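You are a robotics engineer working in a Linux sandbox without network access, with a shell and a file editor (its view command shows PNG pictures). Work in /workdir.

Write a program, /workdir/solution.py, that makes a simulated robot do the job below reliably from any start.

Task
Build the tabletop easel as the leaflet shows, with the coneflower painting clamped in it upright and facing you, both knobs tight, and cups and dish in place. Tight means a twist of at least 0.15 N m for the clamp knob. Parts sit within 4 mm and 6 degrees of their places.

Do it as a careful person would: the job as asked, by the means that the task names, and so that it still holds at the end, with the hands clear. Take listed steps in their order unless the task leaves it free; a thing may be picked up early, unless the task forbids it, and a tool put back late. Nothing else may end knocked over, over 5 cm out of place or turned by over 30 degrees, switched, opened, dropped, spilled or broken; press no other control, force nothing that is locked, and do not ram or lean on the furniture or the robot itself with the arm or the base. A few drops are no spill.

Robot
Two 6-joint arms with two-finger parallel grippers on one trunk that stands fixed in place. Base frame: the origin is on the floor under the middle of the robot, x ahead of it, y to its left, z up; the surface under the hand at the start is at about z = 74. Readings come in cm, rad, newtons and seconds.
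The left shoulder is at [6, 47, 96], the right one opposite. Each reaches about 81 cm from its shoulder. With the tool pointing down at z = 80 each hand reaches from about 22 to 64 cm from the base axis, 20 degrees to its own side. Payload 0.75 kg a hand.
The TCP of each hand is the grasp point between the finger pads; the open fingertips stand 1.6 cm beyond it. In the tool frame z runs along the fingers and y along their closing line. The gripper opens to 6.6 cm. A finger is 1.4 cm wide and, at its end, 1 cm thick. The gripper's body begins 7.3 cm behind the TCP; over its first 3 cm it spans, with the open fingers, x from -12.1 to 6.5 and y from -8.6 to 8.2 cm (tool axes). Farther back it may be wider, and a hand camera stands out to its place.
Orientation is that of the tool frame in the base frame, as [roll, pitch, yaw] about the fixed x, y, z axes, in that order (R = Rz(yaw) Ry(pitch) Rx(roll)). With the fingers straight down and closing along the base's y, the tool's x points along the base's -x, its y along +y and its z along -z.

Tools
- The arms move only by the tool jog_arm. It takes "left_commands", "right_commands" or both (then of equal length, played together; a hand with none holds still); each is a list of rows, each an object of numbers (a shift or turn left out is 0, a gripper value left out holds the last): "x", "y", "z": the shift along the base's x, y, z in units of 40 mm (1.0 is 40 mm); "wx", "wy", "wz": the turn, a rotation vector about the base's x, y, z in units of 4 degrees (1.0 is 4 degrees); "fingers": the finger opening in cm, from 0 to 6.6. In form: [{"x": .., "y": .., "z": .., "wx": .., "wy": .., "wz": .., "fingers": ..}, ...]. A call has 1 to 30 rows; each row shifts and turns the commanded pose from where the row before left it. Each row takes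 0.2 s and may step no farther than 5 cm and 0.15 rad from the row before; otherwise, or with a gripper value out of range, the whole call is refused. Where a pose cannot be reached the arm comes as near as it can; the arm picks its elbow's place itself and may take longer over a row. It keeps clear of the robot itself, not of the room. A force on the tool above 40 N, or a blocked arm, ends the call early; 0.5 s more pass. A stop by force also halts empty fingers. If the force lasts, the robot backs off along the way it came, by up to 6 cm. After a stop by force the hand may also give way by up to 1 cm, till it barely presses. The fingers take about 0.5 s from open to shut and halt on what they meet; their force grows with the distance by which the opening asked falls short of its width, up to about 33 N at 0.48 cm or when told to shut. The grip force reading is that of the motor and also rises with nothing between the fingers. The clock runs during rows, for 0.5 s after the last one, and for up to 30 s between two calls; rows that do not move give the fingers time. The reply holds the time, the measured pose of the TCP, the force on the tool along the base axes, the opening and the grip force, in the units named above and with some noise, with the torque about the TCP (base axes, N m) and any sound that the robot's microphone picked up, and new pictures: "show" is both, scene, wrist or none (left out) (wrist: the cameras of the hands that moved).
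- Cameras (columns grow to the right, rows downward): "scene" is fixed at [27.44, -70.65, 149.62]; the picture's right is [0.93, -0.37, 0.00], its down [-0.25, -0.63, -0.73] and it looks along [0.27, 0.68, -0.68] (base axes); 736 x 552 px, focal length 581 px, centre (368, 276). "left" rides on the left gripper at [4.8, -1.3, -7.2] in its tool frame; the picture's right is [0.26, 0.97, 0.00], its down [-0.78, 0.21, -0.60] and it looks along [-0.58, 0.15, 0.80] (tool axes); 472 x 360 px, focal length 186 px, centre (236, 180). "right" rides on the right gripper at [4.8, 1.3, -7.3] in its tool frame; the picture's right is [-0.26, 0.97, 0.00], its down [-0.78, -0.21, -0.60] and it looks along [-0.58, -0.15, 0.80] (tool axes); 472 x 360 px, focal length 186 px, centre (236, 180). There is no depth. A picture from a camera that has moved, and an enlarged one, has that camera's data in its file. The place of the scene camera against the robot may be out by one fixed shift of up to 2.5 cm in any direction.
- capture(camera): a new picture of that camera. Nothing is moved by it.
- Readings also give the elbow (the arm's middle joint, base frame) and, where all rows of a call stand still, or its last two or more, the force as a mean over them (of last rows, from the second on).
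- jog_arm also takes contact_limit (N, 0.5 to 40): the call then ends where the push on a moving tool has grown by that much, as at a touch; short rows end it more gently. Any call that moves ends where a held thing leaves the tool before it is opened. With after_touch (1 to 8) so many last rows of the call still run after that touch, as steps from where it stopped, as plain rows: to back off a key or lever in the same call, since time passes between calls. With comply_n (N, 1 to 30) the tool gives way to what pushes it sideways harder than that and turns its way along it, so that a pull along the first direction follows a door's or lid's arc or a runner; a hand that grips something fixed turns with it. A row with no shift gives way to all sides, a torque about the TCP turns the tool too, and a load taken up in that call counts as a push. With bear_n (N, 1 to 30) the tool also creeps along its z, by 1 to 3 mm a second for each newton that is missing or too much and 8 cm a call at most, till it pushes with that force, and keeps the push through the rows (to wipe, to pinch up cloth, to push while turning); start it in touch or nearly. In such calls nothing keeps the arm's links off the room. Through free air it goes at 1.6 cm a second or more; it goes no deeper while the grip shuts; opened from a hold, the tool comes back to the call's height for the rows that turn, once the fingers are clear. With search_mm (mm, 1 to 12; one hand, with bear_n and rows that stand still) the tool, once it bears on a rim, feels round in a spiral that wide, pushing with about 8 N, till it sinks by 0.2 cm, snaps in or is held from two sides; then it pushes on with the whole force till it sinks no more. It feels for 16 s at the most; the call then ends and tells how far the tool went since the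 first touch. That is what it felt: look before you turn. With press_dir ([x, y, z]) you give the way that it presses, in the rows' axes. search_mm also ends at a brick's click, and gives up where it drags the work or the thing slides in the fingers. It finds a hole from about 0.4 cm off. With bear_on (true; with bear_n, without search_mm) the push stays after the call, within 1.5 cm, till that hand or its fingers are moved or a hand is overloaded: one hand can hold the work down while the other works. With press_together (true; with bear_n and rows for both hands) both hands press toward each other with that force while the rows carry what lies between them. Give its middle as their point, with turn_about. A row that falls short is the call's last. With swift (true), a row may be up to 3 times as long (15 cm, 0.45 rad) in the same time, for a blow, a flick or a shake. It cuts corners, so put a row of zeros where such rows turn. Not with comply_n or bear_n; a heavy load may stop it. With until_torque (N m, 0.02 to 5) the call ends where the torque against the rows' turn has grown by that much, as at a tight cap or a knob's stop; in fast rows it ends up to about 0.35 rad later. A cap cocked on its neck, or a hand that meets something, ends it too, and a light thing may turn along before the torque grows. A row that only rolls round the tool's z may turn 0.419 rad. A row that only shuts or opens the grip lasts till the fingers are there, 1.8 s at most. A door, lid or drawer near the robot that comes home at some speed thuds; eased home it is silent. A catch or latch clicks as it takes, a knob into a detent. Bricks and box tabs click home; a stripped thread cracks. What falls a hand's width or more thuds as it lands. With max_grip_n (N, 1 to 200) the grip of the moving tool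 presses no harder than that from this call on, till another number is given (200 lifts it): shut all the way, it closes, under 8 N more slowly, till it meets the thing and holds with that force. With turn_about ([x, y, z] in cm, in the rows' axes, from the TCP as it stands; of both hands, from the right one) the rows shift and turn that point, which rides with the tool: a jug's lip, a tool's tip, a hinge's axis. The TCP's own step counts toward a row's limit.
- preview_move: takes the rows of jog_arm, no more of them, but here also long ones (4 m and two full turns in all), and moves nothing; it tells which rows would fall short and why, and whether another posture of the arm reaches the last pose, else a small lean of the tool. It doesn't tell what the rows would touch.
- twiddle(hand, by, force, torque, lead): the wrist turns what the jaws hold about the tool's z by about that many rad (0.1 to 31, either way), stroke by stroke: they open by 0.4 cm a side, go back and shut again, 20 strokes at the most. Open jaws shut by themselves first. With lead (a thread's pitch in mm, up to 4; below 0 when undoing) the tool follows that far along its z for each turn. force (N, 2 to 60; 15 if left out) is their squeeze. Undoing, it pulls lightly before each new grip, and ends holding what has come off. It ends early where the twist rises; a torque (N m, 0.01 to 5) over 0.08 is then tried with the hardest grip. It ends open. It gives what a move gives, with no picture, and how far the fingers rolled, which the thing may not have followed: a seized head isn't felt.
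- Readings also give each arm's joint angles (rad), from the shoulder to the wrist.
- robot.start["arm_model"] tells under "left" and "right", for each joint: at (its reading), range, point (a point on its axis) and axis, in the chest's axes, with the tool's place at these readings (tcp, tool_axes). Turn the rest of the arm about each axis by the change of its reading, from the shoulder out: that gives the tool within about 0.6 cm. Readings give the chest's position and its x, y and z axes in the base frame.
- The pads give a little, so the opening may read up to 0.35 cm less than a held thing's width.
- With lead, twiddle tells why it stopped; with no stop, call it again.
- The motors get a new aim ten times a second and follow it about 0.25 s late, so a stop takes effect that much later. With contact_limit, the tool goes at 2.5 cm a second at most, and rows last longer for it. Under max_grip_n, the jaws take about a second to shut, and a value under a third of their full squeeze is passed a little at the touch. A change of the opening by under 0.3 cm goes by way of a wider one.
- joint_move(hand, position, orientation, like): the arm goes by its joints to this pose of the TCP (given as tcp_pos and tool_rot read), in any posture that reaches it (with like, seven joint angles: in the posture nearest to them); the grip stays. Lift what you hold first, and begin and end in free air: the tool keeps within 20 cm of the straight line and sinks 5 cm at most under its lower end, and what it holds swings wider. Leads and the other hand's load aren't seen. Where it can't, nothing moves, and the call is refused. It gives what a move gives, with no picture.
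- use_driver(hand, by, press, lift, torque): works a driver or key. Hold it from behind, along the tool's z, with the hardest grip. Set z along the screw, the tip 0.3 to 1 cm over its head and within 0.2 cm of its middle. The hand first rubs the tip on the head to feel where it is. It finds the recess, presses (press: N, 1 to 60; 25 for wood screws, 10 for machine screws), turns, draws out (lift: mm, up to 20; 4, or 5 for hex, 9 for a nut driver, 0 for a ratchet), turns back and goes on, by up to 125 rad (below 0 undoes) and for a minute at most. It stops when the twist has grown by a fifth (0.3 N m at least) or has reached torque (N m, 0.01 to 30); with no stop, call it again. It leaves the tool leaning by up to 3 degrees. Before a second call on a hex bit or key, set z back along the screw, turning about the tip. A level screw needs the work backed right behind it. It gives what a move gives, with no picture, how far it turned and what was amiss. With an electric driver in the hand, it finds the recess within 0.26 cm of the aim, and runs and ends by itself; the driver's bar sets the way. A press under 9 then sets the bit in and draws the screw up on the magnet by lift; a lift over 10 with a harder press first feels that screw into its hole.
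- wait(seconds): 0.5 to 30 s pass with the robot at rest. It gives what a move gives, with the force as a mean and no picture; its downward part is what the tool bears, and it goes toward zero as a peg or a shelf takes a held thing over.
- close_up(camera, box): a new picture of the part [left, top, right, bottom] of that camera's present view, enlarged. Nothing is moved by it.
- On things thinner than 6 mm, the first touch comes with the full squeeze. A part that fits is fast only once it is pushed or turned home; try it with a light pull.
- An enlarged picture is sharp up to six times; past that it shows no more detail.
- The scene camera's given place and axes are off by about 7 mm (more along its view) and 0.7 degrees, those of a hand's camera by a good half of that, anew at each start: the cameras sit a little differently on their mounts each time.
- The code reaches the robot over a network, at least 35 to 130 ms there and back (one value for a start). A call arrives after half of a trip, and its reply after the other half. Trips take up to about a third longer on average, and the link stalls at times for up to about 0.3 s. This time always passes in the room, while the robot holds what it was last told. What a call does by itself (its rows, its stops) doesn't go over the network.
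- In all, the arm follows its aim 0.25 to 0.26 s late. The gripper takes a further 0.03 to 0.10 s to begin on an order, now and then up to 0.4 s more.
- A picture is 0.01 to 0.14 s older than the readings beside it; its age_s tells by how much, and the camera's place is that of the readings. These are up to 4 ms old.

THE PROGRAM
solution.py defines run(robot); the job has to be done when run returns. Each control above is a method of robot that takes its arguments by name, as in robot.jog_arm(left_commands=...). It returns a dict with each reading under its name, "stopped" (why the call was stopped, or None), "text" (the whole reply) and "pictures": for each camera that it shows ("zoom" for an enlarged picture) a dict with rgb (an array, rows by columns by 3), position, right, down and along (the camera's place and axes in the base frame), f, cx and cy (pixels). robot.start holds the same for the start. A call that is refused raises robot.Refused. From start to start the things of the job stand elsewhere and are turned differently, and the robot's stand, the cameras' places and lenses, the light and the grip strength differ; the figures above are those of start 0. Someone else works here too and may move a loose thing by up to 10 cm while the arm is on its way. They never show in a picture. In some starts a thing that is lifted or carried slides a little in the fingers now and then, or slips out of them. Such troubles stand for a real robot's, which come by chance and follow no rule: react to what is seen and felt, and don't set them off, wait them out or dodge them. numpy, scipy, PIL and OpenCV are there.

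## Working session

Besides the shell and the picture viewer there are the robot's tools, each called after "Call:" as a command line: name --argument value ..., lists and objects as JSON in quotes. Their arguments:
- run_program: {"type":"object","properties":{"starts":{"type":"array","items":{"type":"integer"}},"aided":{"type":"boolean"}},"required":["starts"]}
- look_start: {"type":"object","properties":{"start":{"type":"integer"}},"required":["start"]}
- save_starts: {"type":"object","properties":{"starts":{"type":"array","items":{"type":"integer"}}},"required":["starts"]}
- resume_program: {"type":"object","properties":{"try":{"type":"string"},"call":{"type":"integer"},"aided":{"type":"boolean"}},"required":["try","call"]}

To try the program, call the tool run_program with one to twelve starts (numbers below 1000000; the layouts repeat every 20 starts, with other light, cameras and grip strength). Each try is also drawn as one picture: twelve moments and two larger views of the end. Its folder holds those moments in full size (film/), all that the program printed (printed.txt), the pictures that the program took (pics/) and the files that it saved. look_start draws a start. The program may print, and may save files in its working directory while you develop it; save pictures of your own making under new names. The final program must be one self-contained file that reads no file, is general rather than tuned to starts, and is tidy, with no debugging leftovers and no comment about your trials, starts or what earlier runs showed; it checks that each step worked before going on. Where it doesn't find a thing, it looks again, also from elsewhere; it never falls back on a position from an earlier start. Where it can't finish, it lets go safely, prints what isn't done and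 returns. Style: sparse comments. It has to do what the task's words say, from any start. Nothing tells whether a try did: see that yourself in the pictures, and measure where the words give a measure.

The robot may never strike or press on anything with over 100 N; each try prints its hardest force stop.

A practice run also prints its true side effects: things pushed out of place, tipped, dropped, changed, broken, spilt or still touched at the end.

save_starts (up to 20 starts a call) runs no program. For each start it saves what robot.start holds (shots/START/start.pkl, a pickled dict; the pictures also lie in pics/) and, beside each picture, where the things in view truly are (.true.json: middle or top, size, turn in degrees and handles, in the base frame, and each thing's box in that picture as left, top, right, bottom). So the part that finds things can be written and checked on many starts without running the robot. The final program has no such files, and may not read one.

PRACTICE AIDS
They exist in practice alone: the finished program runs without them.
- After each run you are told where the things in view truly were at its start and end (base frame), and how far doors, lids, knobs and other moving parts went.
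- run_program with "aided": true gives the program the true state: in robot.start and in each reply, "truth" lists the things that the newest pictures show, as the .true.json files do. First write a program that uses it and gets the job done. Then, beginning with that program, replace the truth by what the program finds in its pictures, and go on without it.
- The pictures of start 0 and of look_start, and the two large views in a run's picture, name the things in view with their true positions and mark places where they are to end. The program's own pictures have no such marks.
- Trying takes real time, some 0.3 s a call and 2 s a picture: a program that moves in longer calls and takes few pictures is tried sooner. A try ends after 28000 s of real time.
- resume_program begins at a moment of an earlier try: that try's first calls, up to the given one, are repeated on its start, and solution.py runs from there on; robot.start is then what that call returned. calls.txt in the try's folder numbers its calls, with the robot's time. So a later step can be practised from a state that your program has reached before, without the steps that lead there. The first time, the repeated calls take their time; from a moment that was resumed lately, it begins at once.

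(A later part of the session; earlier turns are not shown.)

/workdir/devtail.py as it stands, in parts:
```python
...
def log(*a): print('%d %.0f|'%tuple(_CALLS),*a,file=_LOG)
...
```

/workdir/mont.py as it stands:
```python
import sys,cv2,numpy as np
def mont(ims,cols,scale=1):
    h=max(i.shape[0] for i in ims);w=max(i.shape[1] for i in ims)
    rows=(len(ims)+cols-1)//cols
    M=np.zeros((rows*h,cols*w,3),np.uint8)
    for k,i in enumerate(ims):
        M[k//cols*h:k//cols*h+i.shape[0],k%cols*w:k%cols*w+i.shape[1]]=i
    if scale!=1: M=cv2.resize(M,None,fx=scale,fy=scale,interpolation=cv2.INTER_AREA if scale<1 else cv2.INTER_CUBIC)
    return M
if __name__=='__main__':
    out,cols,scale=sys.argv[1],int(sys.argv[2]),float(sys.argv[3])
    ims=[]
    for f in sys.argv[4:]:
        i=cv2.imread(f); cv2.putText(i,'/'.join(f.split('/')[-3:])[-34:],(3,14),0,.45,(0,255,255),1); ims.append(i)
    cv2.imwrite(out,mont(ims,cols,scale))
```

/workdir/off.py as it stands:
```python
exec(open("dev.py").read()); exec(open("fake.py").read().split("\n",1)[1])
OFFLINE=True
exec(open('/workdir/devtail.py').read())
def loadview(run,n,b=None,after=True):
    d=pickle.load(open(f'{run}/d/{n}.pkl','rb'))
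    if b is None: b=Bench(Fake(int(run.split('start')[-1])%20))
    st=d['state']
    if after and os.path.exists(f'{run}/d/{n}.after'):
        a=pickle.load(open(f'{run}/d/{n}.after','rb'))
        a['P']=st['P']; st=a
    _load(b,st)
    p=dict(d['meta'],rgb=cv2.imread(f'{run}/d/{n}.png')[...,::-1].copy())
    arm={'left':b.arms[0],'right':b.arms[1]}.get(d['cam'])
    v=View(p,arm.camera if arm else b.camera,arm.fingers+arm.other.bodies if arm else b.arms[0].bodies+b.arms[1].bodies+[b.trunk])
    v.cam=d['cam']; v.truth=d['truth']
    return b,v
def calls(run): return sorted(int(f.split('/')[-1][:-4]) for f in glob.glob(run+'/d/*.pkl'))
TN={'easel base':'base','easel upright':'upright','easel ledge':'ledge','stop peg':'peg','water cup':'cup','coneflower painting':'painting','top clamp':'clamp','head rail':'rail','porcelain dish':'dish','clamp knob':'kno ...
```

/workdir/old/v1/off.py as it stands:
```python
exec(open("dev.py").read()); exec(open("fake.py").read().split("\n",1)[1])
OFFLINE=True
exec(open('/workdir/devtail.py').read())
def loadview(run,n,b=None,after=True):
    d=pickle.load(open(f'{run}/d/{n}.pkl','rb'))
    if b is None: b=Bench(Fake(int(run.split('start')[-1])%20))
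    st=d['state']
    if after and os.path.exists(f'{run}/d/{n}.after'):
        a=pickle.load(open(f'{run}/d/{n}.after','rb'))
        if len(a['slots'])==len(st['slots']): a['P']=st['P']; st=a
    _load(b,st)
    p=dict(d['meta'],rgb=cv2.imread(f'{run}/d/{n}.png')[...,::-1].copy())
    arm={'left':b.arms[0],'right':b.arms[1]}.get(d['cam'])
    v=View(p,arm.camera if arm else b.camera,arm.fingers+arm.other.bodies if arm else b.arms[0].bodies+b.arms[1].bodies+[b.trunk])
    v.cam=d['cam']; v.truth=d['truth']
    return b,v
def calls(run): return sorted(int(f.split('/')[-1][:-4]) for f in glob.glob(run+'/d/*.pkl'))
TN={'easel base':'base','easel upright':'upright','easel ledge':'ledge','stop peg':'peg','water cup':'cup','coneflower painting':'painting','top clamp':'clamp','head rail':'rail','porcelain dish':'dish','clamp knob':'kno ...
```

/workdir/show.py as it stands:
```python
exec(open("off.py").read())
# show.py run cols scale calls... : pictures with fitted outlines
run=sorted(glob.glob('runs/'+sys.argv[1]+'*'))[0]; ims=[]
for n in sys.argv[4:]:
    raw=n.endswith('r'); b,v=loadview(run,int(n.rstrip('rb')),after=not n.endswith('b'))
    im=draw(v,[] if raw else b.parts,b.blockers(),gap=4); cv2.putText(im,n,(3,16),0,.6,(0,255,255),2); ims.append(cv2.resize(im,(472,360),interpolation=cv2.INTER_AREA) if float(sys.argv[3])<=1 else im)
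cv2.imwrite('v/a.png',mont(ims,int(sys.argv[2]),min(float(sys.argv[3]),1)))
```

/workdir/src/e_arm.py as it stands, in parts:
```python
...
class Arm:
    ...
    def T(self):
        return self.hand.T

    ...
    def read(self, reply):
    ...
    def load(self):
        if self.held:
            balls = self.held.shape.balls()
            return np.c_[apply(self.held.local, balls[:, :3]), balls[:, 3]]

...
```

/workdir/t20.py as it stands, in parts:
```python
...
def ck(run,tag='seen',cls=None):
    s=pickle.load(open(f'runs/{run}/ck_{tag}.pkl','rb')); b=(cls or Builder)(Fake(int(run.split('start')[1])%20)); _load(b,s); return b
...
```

View /workdir/v/a.png

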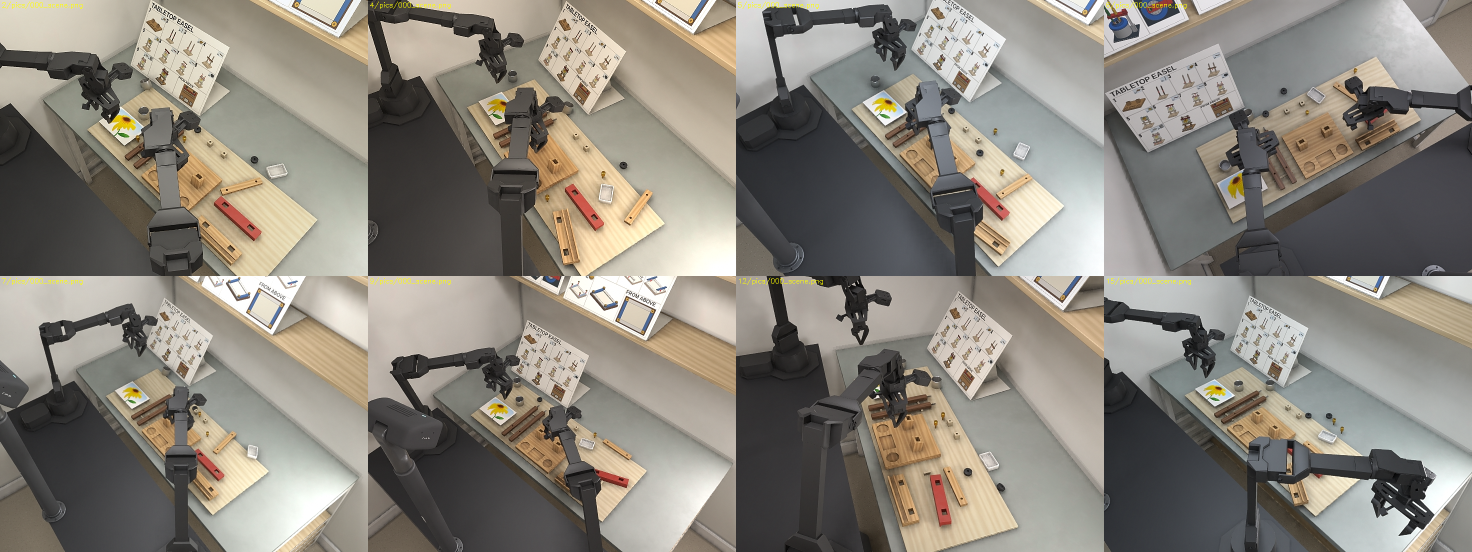

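Call:
run_program --starts '[3,16,2,5,15]'

```text
start 3: the program ran to its end; ended at 338 s after 196 calls; force stops 0; side effects: te head is still touched; picture: runs/018_start3/film.png
truly, at the start (base frame, cm): easel base middle [39.9, -1.0, 78.3], turned -90.0 degrees; easel upright middle [43.7, 18.9, 76.6], turned -90.0 degrees; stop peg middle [63.1, 4.6, 75.7], turned 98.0 degrees; water cup middle [63.0, 44.2, 75.8], turned 26.0 degrees; easel upright middle [43.7, 13.9, 76.6], turned -90.0 degrees; stop peg middle [40.7, 22.3, 76.8], turned -74.0 degrees; water cup middle [51.5, 28.6, 76.9], turned -64.0 degrees; easel ledge middle [31.8, -22.7, 76.2], turned 100.0 degrees; coneflower painting middle [39.5, 31.7, 76.7], turned -90.0 degrees; top clamp middle [51.2, -19.7, 75.9], turned -155.0 degrees; head rail middle [53.0, -33.6, 75.7], turned -174.0 degrees; porcelain dish middle [65.3, -4.9, 75.5], turned -45.0 degrees; clamp knob middle [54.5, -10.5, 75.9], turned -120.0 degrees; easel board middle [45.5, -1.0, 75.6], turned -90.0 degrees; tabletop easel leaflet middle [77.8, 31.4, 87.3], turned -88.0 degrees
truly, at the end (base frame, cm): easel base middle [41.9, -2.4, 78.3], turned -102.0 degrees; easel upright middle [47.7, 2.0, 89.8], turned -102.0 degrees; stop peg middle [63.1, 4.6, 75.7], turned 98.0 degrees; water cup middle [63.0, 44.2, 75.8], turned 26.0 degrees; easel upright middle [45.5, -8.8, 89.8], turned -102.0 degrees; stop peg middle [40.7, 22.3, 76.8], turned -74.0 degrees; water cup middle [51.5, 28.6, 76.9], turned -64.0 degrees; easel ledge middle [31.8, -22.7, 76.2], turned 100.0 degrees; coneflower painting middle [39.5, 31.7, 76.7], turned -90.0 degrees; top clamp middle [51.2, -19.7, 75.9], turned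 -155.0 degrees; head rail middle [3.8, -76.5, 115.9], turned 87.0 degrees; porcelain dish middle [65.3, -4.9, 75.5], turned -45.0 degrees; clamp knob middle [59.9, 22.2, 75.9], turned 21.0 degrees; clamp knob middle [54.5, -10.5, 75.9], turned -120.0 degrees
EXC "solution.py", line 1302, in ground
    return Ground([self.board, self.rests] + [self.base] * (self.base.placed and self.base.found))
                                             ~~~~~~~~~~~~^~~~~~~~~~~~~~~~~~~~~~~~~~~~~~~~~~~~~~~~
TypeError: can't multiply sequence by non-int of type 'numpy.bool'

start 16: the program ran to its end; ended at 600 s after 367 calls; force stops 0; side effects: none; picture: runs/018_start16/film.png
truly, at the start (base frame, cm): easel base middle [38.0, -2.9, 78.3], turned -91.0 degrees; easel upright middle [42.1, 17.0, 76.6], turned -91.0 degrees; stop peg middle [46.3, 27.2, 76.8], turned 65.0 degrees; water cup middle [60.6, 44.4, 75.8], turned 166.0 degrees; easel upright middle [42.0, 12.0, 76.6], turned -91.0 degrees; stop peg middle [59.6, 17.9, 76.8], turned 48.0 degrees; water cup middle [58.1, 25.4, 76.9], turned 82.0 degrees; easel ledge middle [31.6, -31.9, 76.2], turned 90.0 degrees; coneflower painting middle [38.0, 29.8, 76.7], turned -91.0 degrees; top clamp middle [40.3, -26.4, 76.7], turned -91.0 degrees; head rail middle [56.0, -17.4, 75.7], turned -173.0 degrees; porcelain dish middle [62.9, -29.7, 75.5], turned 171.0 degrees; clamp knob middle [58.4, 1.2, 75.9], turned 159.0 degrees; clamp knob middle [61.1, -6.0, 75.2], turned -69.0 degrees; easel board middle [43.6, -2.9, 75.6], turned -91.0 degrees
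truly, at the end (base frame, cm): easel base middle [38.0, -2.9, 78.3], turned -91.0 degrees; easel upright middle [42.9, 2.5, 89.8], turned -91.0 degrees; stop peg middle [46.3, 27.2, 76.8], turned 65.0 degrees; water cup middle [31.8, 4.3, 78.2], turned 126.0 degrees; easel upright middle [42.8, -8.5, 89.8], turned -91.0 degrees; stop peg middle [59.6, 17.9, 76.8], turned 48.0 degrees; water cup middle [31.6, -10.0, 78.2], turned 0.0 degrees; easel ledge middle [31.6, -31.9, 76.2], turned 90.0 degrees; coneflower painting middle [38.0, 29.8, 76.7], turned -91.0 degrees; top clamp middle [40.3, -26.4, 76.7], turned -91.0 degrees; head rail middle [45.2, -3.0, 101.0], turned -90.0 degrees; porcelain dish middle [31.7, -2.8, 77.3], turned -91.0 degrees; clamp knob middle [58.4, 1.2, 75.9], turned 159.0 degrees; clamp knob middle [61.1, -6.0, 75.2], turned -69.0 degrees
EXC "solution.py", line 1302, in ground
    return Ground([self.board, self.rests] + [self.base] * (self.base.placed and self.base.found))
                                             ~~~~~~~~~~~~^~~~~~~~~~~~~~~~~~~~~~~~~~~~~~~~~~~~~~~~
TypeError: can't multiply sequence by non-int of type 'numpy.bool'

start 2: the program ran to its end; ended at 262 s after 133 calls; force stops 0; side effects: te upright1 is still touched; picture: runs/018_start2/film.png
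truly, at the start (base frame, cm): easel base middle [44.3, -6.0, 78.3], turned -90.0 degrees; easel upright middle [48.3, 13.9, 76.6], turned -90.0 degrees; stop peg middle [44.1, 17.4, 76.8], turned 106.0 degrees; water cup middle [65.3, 37.2, 76.5], turned 95.0 degrees; easel upright middle [48.3, 8.9, 76.6], turned -90.0 degrees; stop peg middle [56.4, 5.0, 76.8], turned 65.0 degrees; water cup middle [53.9, 25.3, 76.9], turned 175.0 degrees; easel ledge middle [36.8, -29.5, 76.2], turned -90.0 degrees; coneflower painting middle [44.2, 26.7, 76.7], turned -90.0 degrees; top clamp middle [46.9, -29.5, 76.7], turned -90.0 degrees; head rail middle [57.3, -22.6, 75.7], turned -26.0 degrees; porcelain dish middle [71.4, -27.2, 74.9], turned 150.0 degrees; clamp knob middle [69.5, -18.5, 74.8], turned -179.0 degrees; clamp knob middle [63.9, 5.3, 75.9], turned 13.0 degrees; easel board middle [50.0, -6.0, 75.6], turned -90.0 degrees
truly, at the end (base frame, cm): easel base middle [44.3, -6.0, 78.3], turned -90.0 degrees; easel upright middle [49.2, -0.5, 89.8], turned -90.0 degrees; stop peg middle [44.1, 17.4, 76.8], turned 106.0 degrees; water cup middle [65.3, 37.2, 76.5], turned 95.0 degrees; easel upright middle [5.7, -67.4, 112.5], turned -107.0 degrees; stop peg middle [56.4, 5.0, 76.8], turned 65.0 degrees; water cup middle [53.9, 25.3, 76.9], turned 175.0 degrees; easel ledge middle [36.8, -29.5, 76.2], turned -90.0 degrees; coneflower painting middle [44.2, 26.7, 76.7], turned -90.0 degrees; top clamp middle [46.9, -29.5, 76.7], turned -90.0 degrees; head rail middle [57.3, -22.6, 75.7], turned -26.0 degrees; porcelain dish middle [71.4, -27.2, 74.9], turned 150.0 degrees; clamp knob middle [69.5, -18.5, 74.8], turned -179.0 degrees; clamp knob middle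 [63.9, 5.3, 75.9], turned 13.0 degrees
EXC "solution.py", line 1302, in ground
    return Ground([self.board, self.rests] + [self.base] * (self.base.placed and self.base.found))
                                             ~~~~~~~~~~~~^~~~~~~~~~~~~~~~~~~~~~~~~~~~~~~~~~~~~~~~
TypeError: can't multiply sequence by non-int of type 'numpy.bool'

start 5: the program ran to its end; ended at 270 s after 131 calls; force stops 0; side effects: none; picture: runs/018_start5/film.png
truly, at the start (base frame, cm): easel base middle [39.2, 1.7, 78.3], turned -90.0 degrees; easel upright middle [43.1, 21.6, 76.6], turned -90.0 degrees; stop peg middle [53.1, -18.0, 76.8], turned 63.0 degrees; water cup middle [62.6, 24.2, 76.5], turned 139.0 degrees; easel upright middle [43.1, 16.6, 76.6], turned -90.0 degrees; stop peg middle [65.5, -3.0, 75.7], turned -100.0 degrees; water cup middle [45.1, 49.6, 75.8], turned 34.0 degrees; easel ledge middle [32.4, -29.4, 76.2], turned 99.0 degrees; coneflower painting middle [39.0, 34.4, 76.7], turned -90.0 degrees; top clamp middle [41.8, -21.8, 76.7], turned -90.0 degrees; head rail middle [53.2, -24.3, 75.7], turned 174.0 degrees; porcelain dish middle [67.0, -15.6, 74.9], turned -159.0 degrees; clamp knob middle [59.4, 15.8, 75.9], turned 128.0 degrees; clamp knob middle [53.6, -6.4, 75.9], turned -180.0 degrees; easel board middle [44.9, 1.7, 75.6], turned -90.0 degrees; tabletop easel leaflet middle [80.0, 36.0, 87.3], turned -93.0 degrees
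truly, at the end (base frame, cm): easel base middle [39.2, 1.7, 78.3], turned -90.0 degrees; easel upright middle [44.0, 7.2, 89.8], turned -90.0 degrees; stop peg middle [53.1, -18.0, 76.8], turned 63.0 degrees; water cup middle [62.6, 24.2, 76.5], turned 139.0 degrees; easel upright middle [44.0, -3.8, 89.8], turned -90.0 degrees; stop peg middle [65.5, -3.0, 75.7], turned -100.0 degrees; water cup middle [45.1, 49.6, 75.8], turned 34.0 degrees; easel ledge middle [32.4, -29.4, 76.2], turned 99.0 degrees; coneflower painting middle [39.0, 34.4, 76.7], turned -90.0 degrees; top clamp middle [41.8, -21.8, 76.7], turned -90.0 degrees; head rail middle [53.2, -24.3, 75.7], turned 174.0 degrees; porcelain dish middle [67.0, -15.6, 74.9], turned -159.0 degrees; clamp knob middle [59.4, 15.8, 75.9], turned 128.0 degrees; clamp knob middle [53.6, -6.4, 75.9], turned -180.0 degrees
EXC "solution.py", line 1302, in ground
    return Ground([self.board, self.rests] + [self.base] * (self.base.placed and self.base.found))
                                             ~~~~~~~~~~~~^~~~~~~~~~~~~~~~~~~~~~~~~~~~~~~~~~~~~~~~
TypeError: can't multiply sequence by non-int of type 'numpy.bool'

start 15: the program ran to its end; ended at 603 s after 344 calls; force stops 0; side effects: none; picture: runs/018_start15/film.png
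truly, at the start (base frame, cm): easel base middle [43.5, -5.9, 78.3], turned -91.0 degrees; easel upright middle [47.8, 13.9, 76.6], turned -91.0 degrees; stop peg middle [70.2, -22.2, 75.7], turned 75.0 degrees; water cup middle [65.6, 13.4, 76.9], turned 177.0 degrees; easel upright middle [47.7, 8.9, 76.6], turned -91.0 degrees; stop peg middle [68.8, -27.8, 75.7], turned 78.0 degrees; water cup middle [54.6, 22.8, 76.9], turned 105.0 degrees; easel ledge middle [35.8, -33.7, 76.2], turned 60.0 degrees; coneflower painting middle [43.9, 26.8, 76.7], turned -91.0 degrees; top clamp middle [45.7, -29.4, 76.7], turned -91.0 degrees; head rail middle [52.7, -29.6, 75.7], turned -91.0 degrees; porcelain dish middle [61.4, -26.4, 76.0], turned 106.0 degrees; clamp knob middle [64.7, -12.3, 75.9], turned 23.0 degrees; clamp knob middle [72.1, -17.8, 74.8], turned -14.0 degrees; easel board middle [49.2, -6.0, 75.6], turned -91.0 degrees
truly, at the end (base frame, cm): easel base middle [43.7, -5.7, 78.3], turned -92.0 degrees; easel upright middle [48.6, -0.3, 89.8], turned -92.0 degrees; stop peg middle [46.7, -0.2, 83.9], turned -99.0 degrees; water cup middle [65.6, 13.3, 76.9], turned 177.0 degrees; easel upright middle [48.3, -11.3, 89.8], turned -92.0 degrees; stop peg middle [46.5, -11.2, 83.9], turned -94.0 degrees; water cup middle [54.6, 22.8, 76.9], turned 105.0 degrees; easel ledge middle [46.5, -5.7, 85.8], turned -92.0 degrees; coneflower painting middle [43.9, 25.0, 76.7], turned -89.0 degrees; top clamp middle [45.7, -29.4, 76.7], turned -91.0 degrees; head rail middle [52.7, -29.6, 75.7], turned -91.0 degrees; porcelain dish middle [61.4, -26.4, 76.0], turned 106.0 degrees; clamp knob middle [64.7, -12.3, 75.9], turned 23.0 degrees; clamp knob middle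 [72.1, -17.8, 74.8], turned -14.0 degrees
EXC "solution.py", line 1302, in ground
    return Ground([self.board, self.rests] + [self.base] * (self.base.placed and self.base.found))
                                             ~~~~~~~~~~~~^~~~~~~~~~~~~~~~~~~~~~~~~~~~~~~~~~~~~~~~
TypeError: can't multiply sequence by non-int of type 'numpy.bool'
```

```bash
cd /workdir && sed -i 's/\[self.base\] \* (self.base.placed and self.base.found)/[p for p in self.parts[:1] if p is self.base and p.placed]/' src/f_bench.py && cat > lg.sh <<'EOF'
#!/bin/bash
# lg.sh RUNPREFIX [tail lines] [width]: short log
for f in /workdir/runs/$1*/log.txt; do echo "== $f"; grep -v "|   fit .*[0-9] *[0-9.]*s$\||     [a-z]* [0-9]\|CHECKPOINT\|^  \|^Trace\|^$\|^During" $f | sed 's/  */ /g' | cut -c1-${3:-150} | tail -${2:-25}; done
EOF
./lg.sh 018_start15 70; ./lg.sh 018_start16 22
```

```text
== /workdir/runs/018_start15/log.txt
125 258| PLAN upright [('0.5', 'r', 'NoneType')]
125 258| hold right [ 0. 0.08 15.07] z [-0.01 0.71 -0.7 ] y [ 1. 0.01 -0. ] q [ 0.86 0.61 1.43 0.94 0.63 -2.46]
131 275| sight 2 doubt 0.044 off [-0.34 0.05 1.58] [-0.3 0.88 0.92]
135 280| sight 2 doubt 0.042 off [ 0.15 -0.13 0.83] [-14.23 -13.93 0.31]
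138 282| sight 2 doubt 0.041 off [ 0.16 -0.15 0.58] [-14.07 -13.97 -0.1 ]
139 288| entered to 0.92 [0.01 0.04] [0.7 1.2 2.3]
140 290| push to 1.43: 1.75 [0.01 0.03] [1.7 0.3 3.5]
141 292| push to -0.50: -0.09 [0.01 0.06] [3.8 1.8 5.3]
147 297| REST upright [ 0.01 -0.02 -0.09 -0.1 0.08 -0.6 ]
147 297| STEP peg 1
147 297| PLAN peg [('3.1', 'r', 'NoneType'), ('inf', 'l', 'NoneType')]
147 297| hold right [-0. 0. 0.85] z [ 0. 0.71 -0.71] y [-1. 0. -0.] q [ 0.25 0.76 1.41 0.96 0.33 -1.21]
158 325| closing, off by [ 0.05 0.03 -0.02]
159 326| gap 1.24 for 1.40
161 328| PLAN peg [('2.0', 'r', 'NoneType')]
161 328| hold right [-0. -0.23 0.82] z [-0. 0.7 -0.72] y [-1. -0. 0.] q [ 0.3 0.91 1.25 1.06 0.23 -1.2 ]
168 345| sight 3 doubt 0.034 off [ 0.15 -0.28 1.62] [ 0.39 -0.03 1.47]
175 353| sight 3 doubt 0.031 off [0.02 0.09 0.58] [-0.13 0.38 -0.19]
183 361| sight 3 doubt 0.029 off [-0.02 -0.03 0.27] [-0.2 -0.06 -0.27]
184 363| entered to 0.70 [-0.05 -0.01] [ -7.3 -13.3 1. ]
185 365| push to 0.00: 0.42 [0.01 0.15] [ -9.9 -16.3 2.8]
186 367| push to -0.50: -0.01 [0.08 0.29] [-10.6 -15.2 2.7]
192 372| REST peg [-0.03 0.12 0.04 -1.19 -3.62 0.17]
192 372| STEP peg -1
192 372| PLAN peg [('2.6', 'r', 'NoneType'), ('inf', 'l', 'NoneType')]
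192 372| hold right [-0. -0. 0.85] z [ 0.13 0.48 -0.87] y [-0.97 0.26 -0. ] q [ 0.26 0.73 1.31 0.15 0.54 -0.24]
204 398| closing, off by [0.1 0.08 0.07]
205 398| gap 1.27 for 1.40
208 400| PLAN peg [('1.6', 'r', 'NoneType')]
208 400| hold right [0.02 0.09 0.89] z [ 0.13 0.47 -0.87] y [-0.97 0.26 0. ] q [ 0.3 0.9 1.09 -0.03 0.59 0.08]
216 420| sight 3 doubt 0.055 off [ 0.02 -0.18 2.08] [ 1.17 1.11 -0.41]
220 423| sight 3 doubt 0.052 off [0.08 0.06 0.47] [-0.03 0.28 0.05]
227 430| sight 3 doubt 0.057 off [-0.07 0.02 0.2 ] [-0.08 -0.07 -0.44]
228 432| entered to 0.59 [-0.03 -0.03] [-5.6 -6.5 3.3]
229 434| push to 0.11: 0.14 [-0. 0.05] [-5.7 -9. 2. ]
235 439| REST peg [-0.03 0.05 0.11 -0.78 -3.63 -0.67]
235 439| STEP ledge 0
235 439| PLAN ledge [('7.8', 'r', 'tuple'), ('inf', 'l', 'NoneType'), ('inf', 'r', 'NoneType')]
235 439| hold right [-1.05 0. 0.9 ] z [ 0. -0. -1.] y [1. 0. 0.] q [ 0.43 0.15 2.19 0.02 0.76 -0.62]
244 460| closing, off by [0.09 0.03 0.07]
245 462| gap 5.03 for 5.10
248 464| PLAN ledge [('6.5', 'r', 'tuple'), ('inf', 'r', 'NoneType')]
248 464| hold right [-1.06 0.14 0.78] z [ 0.01 0. -1. ] y [ 1. -0. 0.01] q [ 0.43 0.26 2.22 0.01 0.61 -0.61]
248 464| to [-1.05 4. 0.9 ] z [ 0. -0.97 -0.26] y [1. 0. 0.]
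263 489| closing, off by [ 0.14 -0.09 -0.01]
264 490| gap 5.08 for 5.10
270 506| PLAN ledge [('1.0', 'l', 'NoneType')]
270 506| hold left [-1.09 4.02 0.67] z [ 0. -0.96 -0.27] y [1. 0. 0.] q [-0.77 -0.01 2.07 -0.36 0.7 0.72]
281 520| sight 6 doubt 0.056 off [0.08 0.15 3.08] [0.08 0.17 2.33] [3.91 0.47 0. ]
289 525| sight 6 doubt 0.049 off [0.11 0.05 0.46] [0.14 0.05 0.48] [-0.07 0.04 0.13]
301 536| sight 6 doubt 0.049 off [-0.09 -0.02 0.04] [-0.11 -0.02 0.03] [ 0.05 0.4 -0.08]
302 539| entered to 0.48 [-0.04 -0. ] [-1.5 1.4 1.7]
303 540| push to 14.32: 14.61 [-0.06 -0.06] [ 3. -1.1 1.7]
304 542| push to 13.31: 13.67 [-0.06 0.03] [2.3 0.2 1.9]
305 544| push to 10.67: 11.12 [-0.09 -0.03] [1.7 0.2 2.7]
306 546| push to 8.12: 8.56 [-0.09 0.06] [ 1.1 -0.7 2.2]
307 548| push to 5.56: 5.81 [-0.15 0.12] [-3.2 2.1 3. ]
308 550| push to 2.81: 3.23 [-0.07 0.07] [ 1.7 -0.9 3.6]
309 553| push to 0.23: 0.57 [-0.09 0.13] [-0.7 0.4 2.8]
310 555| push to -0.50: -0.02 [-0.06 0.09] [ 0.8 -0.7 2.3]
316 560| REST ledge [ 0.07 0.05 -0.08 -0.09 -4.52 -0.57]
316 560| STEP painting 0
316 560| PLAN painting [('4.2', 'l', 'NoneType'), ('inf', 'r', 'NoneType')]
316 560| hold left [0. 7.5 3.5] z [ 0. -1. 0.] y [1. 0. 0.] q [ 0.2 0.49 2.01 -0.94 1.1 0.93]
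329 585| closing, off by [-0. 0.03 -0.3 ]
334 593| gap 0.00 for 0.40
336 596| MISHAP the painting was not gripped
344 602| Traceback (most recent call last):
<run_path>.Mishap: the painting was not gripped
TypeError: can't multiply sequence by non-int of type 'numpy.bool'
== /workdir/runs/018_start16/log.txt
278 480| hold right [0. 0.21 0.93] z [-0. -0.71 -0.71] y [ 1. -0. -0.] q [ 0.73 0.56 1.85 -1.49 0.43 1.9 ]
291 506| closing, off by [-0.14 0.07 0.08]
292 507| gap 2.26 for 2.40
295 510| PLAN rail [('0.6', 'r', 'NoneType')]
295 510| hold right [0.02 0.01 0.96] z [-0. -0.71 -0.71] y [ 1. -0. -0.] q [ 0.66 0.71 1.64 -1.37 0.39 1.72]
305 522| sight 6 doubt 0.070 off [ 0.09 -0.07 1.24] [ 0.18 -0.07 1.32] [-0.4 0.09 0.48]
313 527| sight 6 doubt 0.068 off [-0.03 -0.03 0.39] [-0.01 -0.03 0.41] [-0.14 0.2 0.1 ]
325 537| sight 6 doubt 0.067 off [-0.04 -0.03 0.17] [-0.04 -0.03 0.18] [-0.07 0.06 0.01]
326 541| entered to 0.86 [ 0.1 -0.01] [16. 11.1 2.7]
327 543| push to -0.06: 0.22 [0.03 0.03] [17.4 10.1 2.8]
328 545| push to -0.50: 0.24 [-0.08 0.02] [15.3 9.8 5. ]
337 547| sight 6 doubt 0.063 off [-0.1 0.03 -1.75] [-0.05 0.03 -1.63] [-0.61 0.02 0.26]
339 554| push to -0.50: 0.23 [-0.07 0.1 ] [14.5 9.6 4.4]
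348 556| sight 6 doubt 0.064 off [-0.07 -0.04 -1.76] [-0.05 -0.04 -1.59] [-0.91 -0.14 0.11]
350 565| push to -0.50: 0.14 [-0.09 -0.04] [14.8 9.5 4.6]
356 570| REST rail [ 0.01 -0.06 0.17 -0.17 -0.28 0.29]
356 570| STEP knob 1
356 570| PLAN knob [('inf', 'l', 'NoneType'), ('inf', 'r', 'NoneType')]
356 570| MISHAP no way was found to bring the knob to its place
367 598| Traceback (most recent call last):
<run_path>.Mishap: no way was found to bring the knob to its place
TypeError: can't multiply sequence by non-int of type 'numpy.bool'
```

```bash
cd /workdir && ./lg.sh 018_start3 22; ./lg.sh 018_start2 8; ./lg.sh 018_start5 6; grep -h REJECT runs/018_*/log.txt | tail -20
```

```text
== /workdir/runs/018_start3/log.txt
114 230| sight 2 doubt 0.064 off [-0.16 -0.18 0.8 ] [-14.09 14.12 -0.08]
122 239| sight 2 doubt 0.061 off [-0.14 -0.2 0.72] [-14.16 14.16 -0.15]
123 245| entered to -0.08 [ 0.33 -0. ] [-3.8 9.1 4. ]
129 253| sight 2 doubt 0.064 off [-0.2 -0.17 0.94] [-14.5 14.63 0.12]
136 260| sight 2 doubt 0.062 off [-0.12 -0.16 0.59] [-14.07 14.25 -0.28]
137 266| entered to 0.78 [0.07 0.09] [-5.7 14.1 0.2]
138 268| push to 1.57: 1.76 [0.07 0.06] [ 3.1 -4.8 2.4]
139 270| push to -0.50: -0.08 [0.11 0.03] [ 0.2 -1.8 3.7]
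145 275| REST upright [ 0.03 0.01 -0.04 -0.12 0.11 0.97]
145 275| STEP rail 0
145 275| PLAN rail [('4.2', 'r', 'NoneType'), ('inf', 'l', 'NoneType')]
145 275| hold right [-0. -4.21 0.93] z [ 0. 0.71 -0.71] y [-1. 0. 0.] q [ 0.43 0.29 2.42 0.61 -0.35 -0.36]
155 294| closing, off by [-0.09 -0.04 0.01]
156 295| gap 2.26 for 2.40
159 297| PLAN rail [('0.8', 'r', 'NoneType')]
159 297| hold right [-0.01 -4.09 0.84] z [ 0.01 0.71 -0.7 ] y [-1. 0.01 0. ] q [ 0.38 0.44 2.24 0.57 -0.32 -0.37]
169 308| sight 6 doubt 0.067 off [-0.08 -0.14 1.41] [-0.07 -0.14 1.44] [-0.12 -0.2 0.06]
176 312| sight 5 doubt 0.074 off [0.06 0.06 0.52] [0.04 0.06 0.52] [-0.02 -0.05 -0.13]
187 322| MISHAP the rail and its place do not look as they should
196 338| Traceback (most recent call last):
<run_path>.Mishap: the rail and its place do not look as they should
TypeError: can't multiply sequence by non-int of type 'numpy.bool'
== /workdir/runs/018_start2/log.txt
114 230| closing, off by [0.09 0.08 0.15]
115 231| gap 1.29 for 1.38
119 240| PLAN upright [('0.5', 'r', 'NoneType')]
119 240| hold right [-0.01 0.22 14.87] z [-0. 0.71 -0.7 ] y [ 1. 0. -0.] q [ 1.41 0.67 1.22 -0.77 0.92 -0.15]
120 246| MISHAP row 9 steps farther than a row can; nothing moved
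132 260| Traceback (most recent call last):
Refused: row 9 steps farther than a row can; nothing moved
TypeError: can't multiply sequence by non-int of type 'numpy.bool'
== /workdir/runs/018_start5/log.txt
120 232| STEP peg 1
120 232| PLAN peg [('inf', 'l', 'NoneType'), ('inf', 'r', 'NoneType')]
120 232| MISHAP no way was found to bring the peg to its place
131 269| Traceback (most recent call last):
<run_path>.Mishap: no way was found to bring the peg to its place
TypeError: can't multiply sequence by non-int of type 'numpy.bool'
344 602|   fit [340, 341, 342, 343, 344] painting 0.43 n244 moved 0.00 0.0 REJECT 0.04s
367 598|   fit [362, 363, 364, 365, 366, 367] peg 0.00 n0 moved 0.00 0.0 REJECT 0.01s
11 14|   fit [5, 6, 7, 8, 9, 10, 11] cup 0.22 n199 moved 0.00 0.0 REJECT 0.07s
187 322|   fit [183, 184, 185, 186, 187] upright+upright+rail 0.44 n1703 moved 0.00 0.0 REJECT 0.59s
196 338|   fit [193, 194, 195, 196] base 0.22 n780 moved 0.00 0.0 REJECT 0.08s
```

```bash
cd /workdir && sed -n '170,188p' runs/018_start3/calls.txt | cut -c1-110; python show.py 018_start3 3 1 172 174 176 183 185 187
```

```text
170 311.1 s jog_arm
171 312.4 s jog_arm
172 312.5 s close_up
173 312.6 s close_up
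174 312.7 s close_up
175 312.9 s close_up
176 313.0 s close_up
177 315.1 s jog_arm
178 316.5 s jog_arm
179 317.9 s jog_arm
180 319.2 s jog_arm
181 320.6 s jog_arm
182 322.0 s jog_arm
183 322.1 s close_up
184 322.1 s close_up
185 322.3 s close_up
186 322.4 s close_up
187 322.5 s close_up
188 323.9 s jog_arm
```

View /workdir/v/a.png

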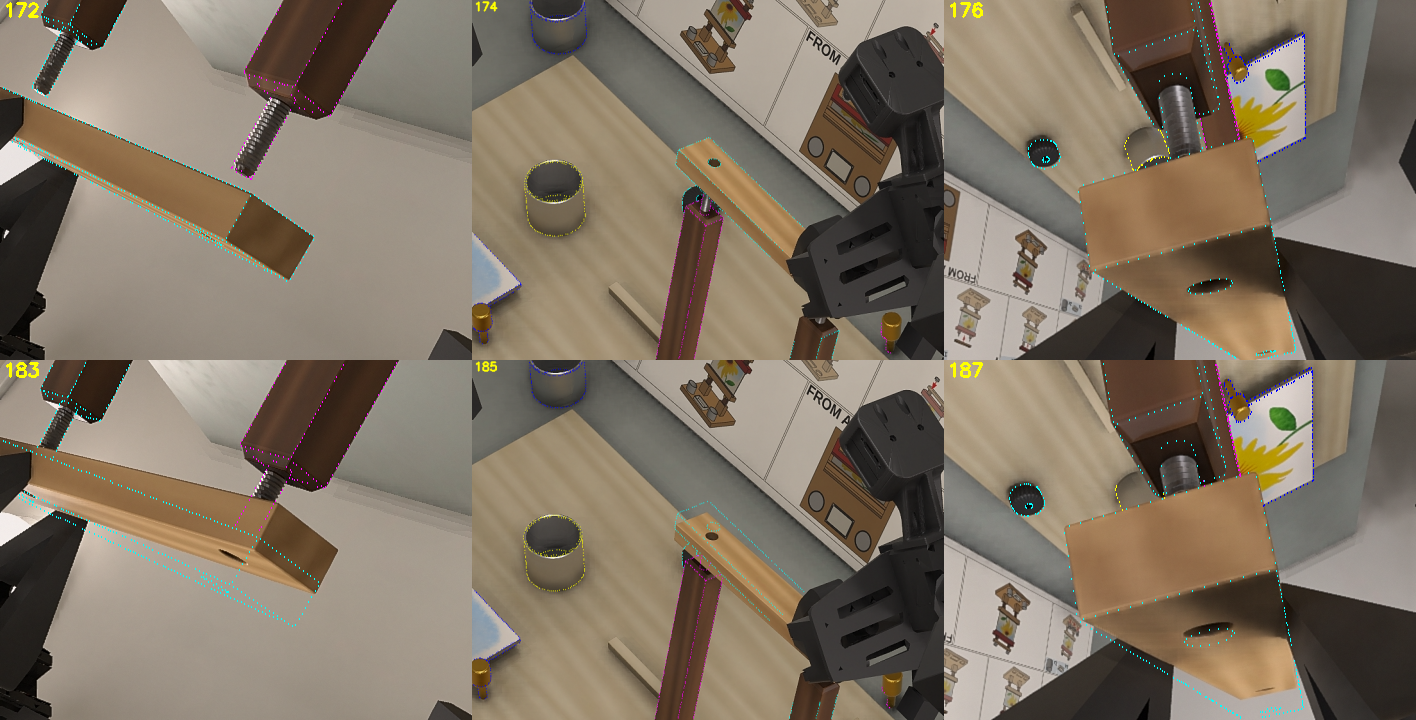

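```bash
cd /workdir && sed -n '317,337p' runs/018_start15/calls.txt | cut -c1-110 | tr '\n' ';'; ls runs/018_start15/d | grep png | sort -n | tail -14 | tr '\n' ' '; ls runs/018_start15/film; python show.py 018_start15 3 1 321 322 323 325 326 341
```

```text
317 569.0 s jog_arm;318 573.1 s jog_arm;319 573.2 s capture;320 573.5 s close_up;321 573.9 s close_up;322 576.3 s jog_arm;323 576.5 s close_up;324 576.6 s close_up;325 578.5 s jog_arm;326 580.5 s jog_arm;327 582.0 s jog_arm;328 583.4 s jog_arm;329 584.8 s jog_arm;330 586.2 s jog_arm;331 588.8 s jog_arm;332 590.0 s jog_arm;333 592.5 s jog_arm;334 593.3 s jog_arm;335 594.3 s jog_arm;336 596.5 s jog_arm;337 597.5 s jog_arm;301.png 314.png 315.png 316.png 319.png 320.png 321.png 323.png 324.png 340.png 341.png 342.png 343.png 344.png 00_0s.png
01_50s.png
02_81s.png
03_100s.png
04_128s.png
05_161s.png
06_206s.png
07_264s.png
08_335s.png
09_393s.png
10_506s.png
11_603s.pngTraceback (most recent call last):
  File "/workdir/show.py", line 5, in <module>
    raw=n.endswith('r'); b,v=loadview(run,int(n.rstrip('rb')),after=not n.endswith('b'))
                             ~~~~~~~~^^^^^^^^^^^^^^^^^^^^^^^^^^^^^^^^^^^^^^^^^^^^^^^^^^^
  File "<string>", line 5, in loadview
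FileNotFoundError: [Errno 2] No such file or directory: 'runs/018_start15/d/322.pkl'
```

```bash
cd /workdir && python show.py 018_start15 3 1 319 320 321 323 324 341
```

```text
(no output)
```

View /workdir/v/a.png

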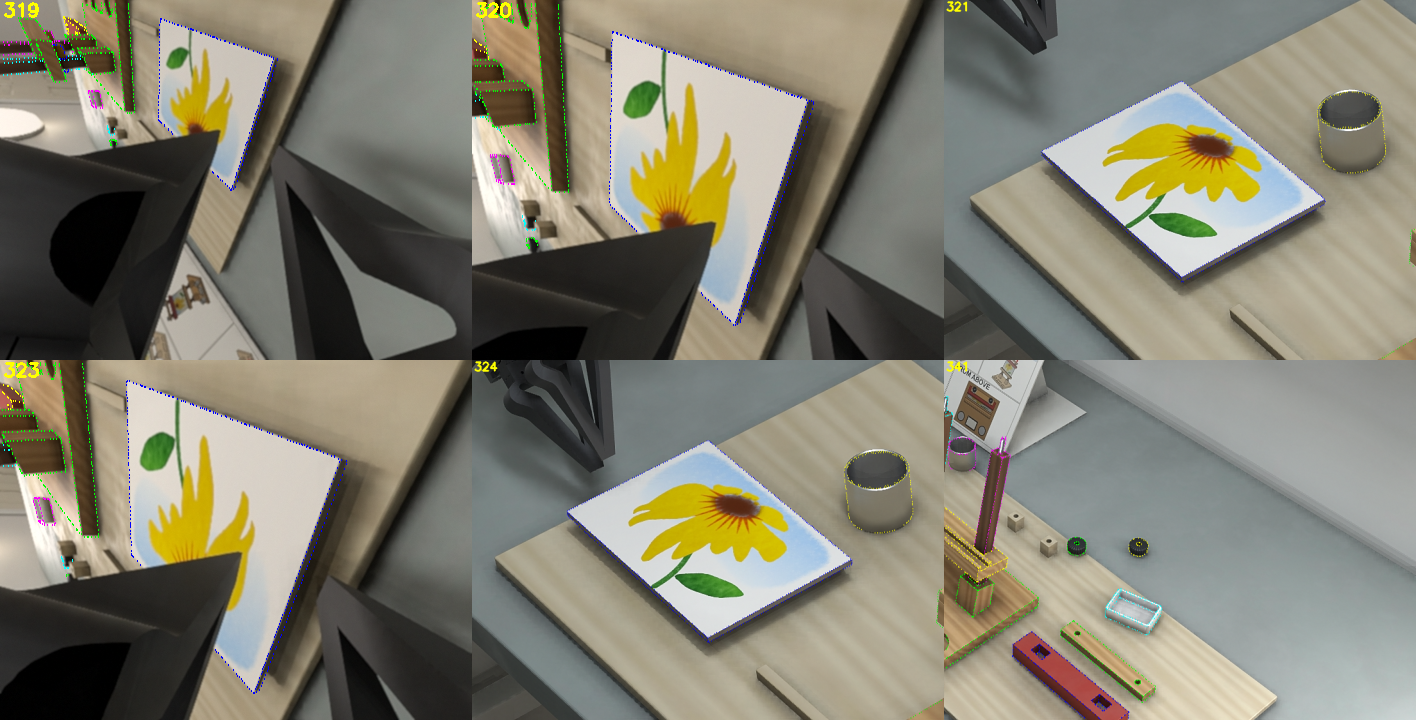

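```bash
cd /workdir && python - <<'EOF'
import pickle,json
exec(open("t20.py").read().split("if __name__")[0])
for s in (2,3,5,15,16): print(s,[l for l in open(f'runs/018_start{s}/log.txt') if 'CHECKPOINT seen' in l][0].strip(), ck(f'018_start{s}').camera.T[:3,3])
b=ck('018_start2'); arm=b.arms[1]
d=pickle.load(open('runs/018_start2/d/119.pkl','rb')); print(d['state']['bodies'][4]['q'],d['state']['arms'][1]['aim'])
EOF
grep -n "^120 \|^121 " runs/018_start2/calls.txt; grep -A12 MISHAP runs/018_start2/log.txt | head -3; sed -n '/Traceback/,/Refused/p' runs/018_start2/log.txt | grep "line .*in " | head -12; python mont.py v/a.png 2 1 runs/018_start3/film/11* runs/018_start2/film/10*
```

```text
2 42 100| CHECKPOINT seen cpu 61 [ -1.34 -55.93 193.06]
3 41 104| CHECKPOINT seen cpu 48 [-20.25 -79.89 221.97]
5 41 100| CHECKPOINT seen cpu 66 [-11.23 -51.23 194.47]
15 39 94| CHECKPOINT seen cpu 58 [-25.27 -92.76 189.69]
16 41 101| CHECKPOINT seen cpu 62 [  6.65 -51.   164.47]
[ 1.41  0.67  1.22 -0.77  0.92 -0.15] [ 1.41  0.63  1.21 -0.77  0.92 -0.16]
120:120 245.5 s jog_arm
121:121 246.7 s jog_arm
120 246| MISHAP row 9 steps farther than a row can; nothing moved
132 260|   fit [126] many 0.92 n1441 moved 0.00 0.0  0.14s
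132 260|   fit [127] many 0.90 n1363 moved 0.01 0.0  0.14s
  File "solution.py", line 2018, in persist
  File "solution.py", line 1999, in fit_part
  File "solution.py", line 1849, in put_in
  File "solution.py", line 1777, in bring
  File "solution.py", line 1190, in travel
  File "solution.py", line 1123, in follow
  File "solution.py", line 1120, in drive
  File "solution.py", line 1106, in send
  File "solution.py", line 2064, in call
  File "solution.py", line 2100, in guarded
```

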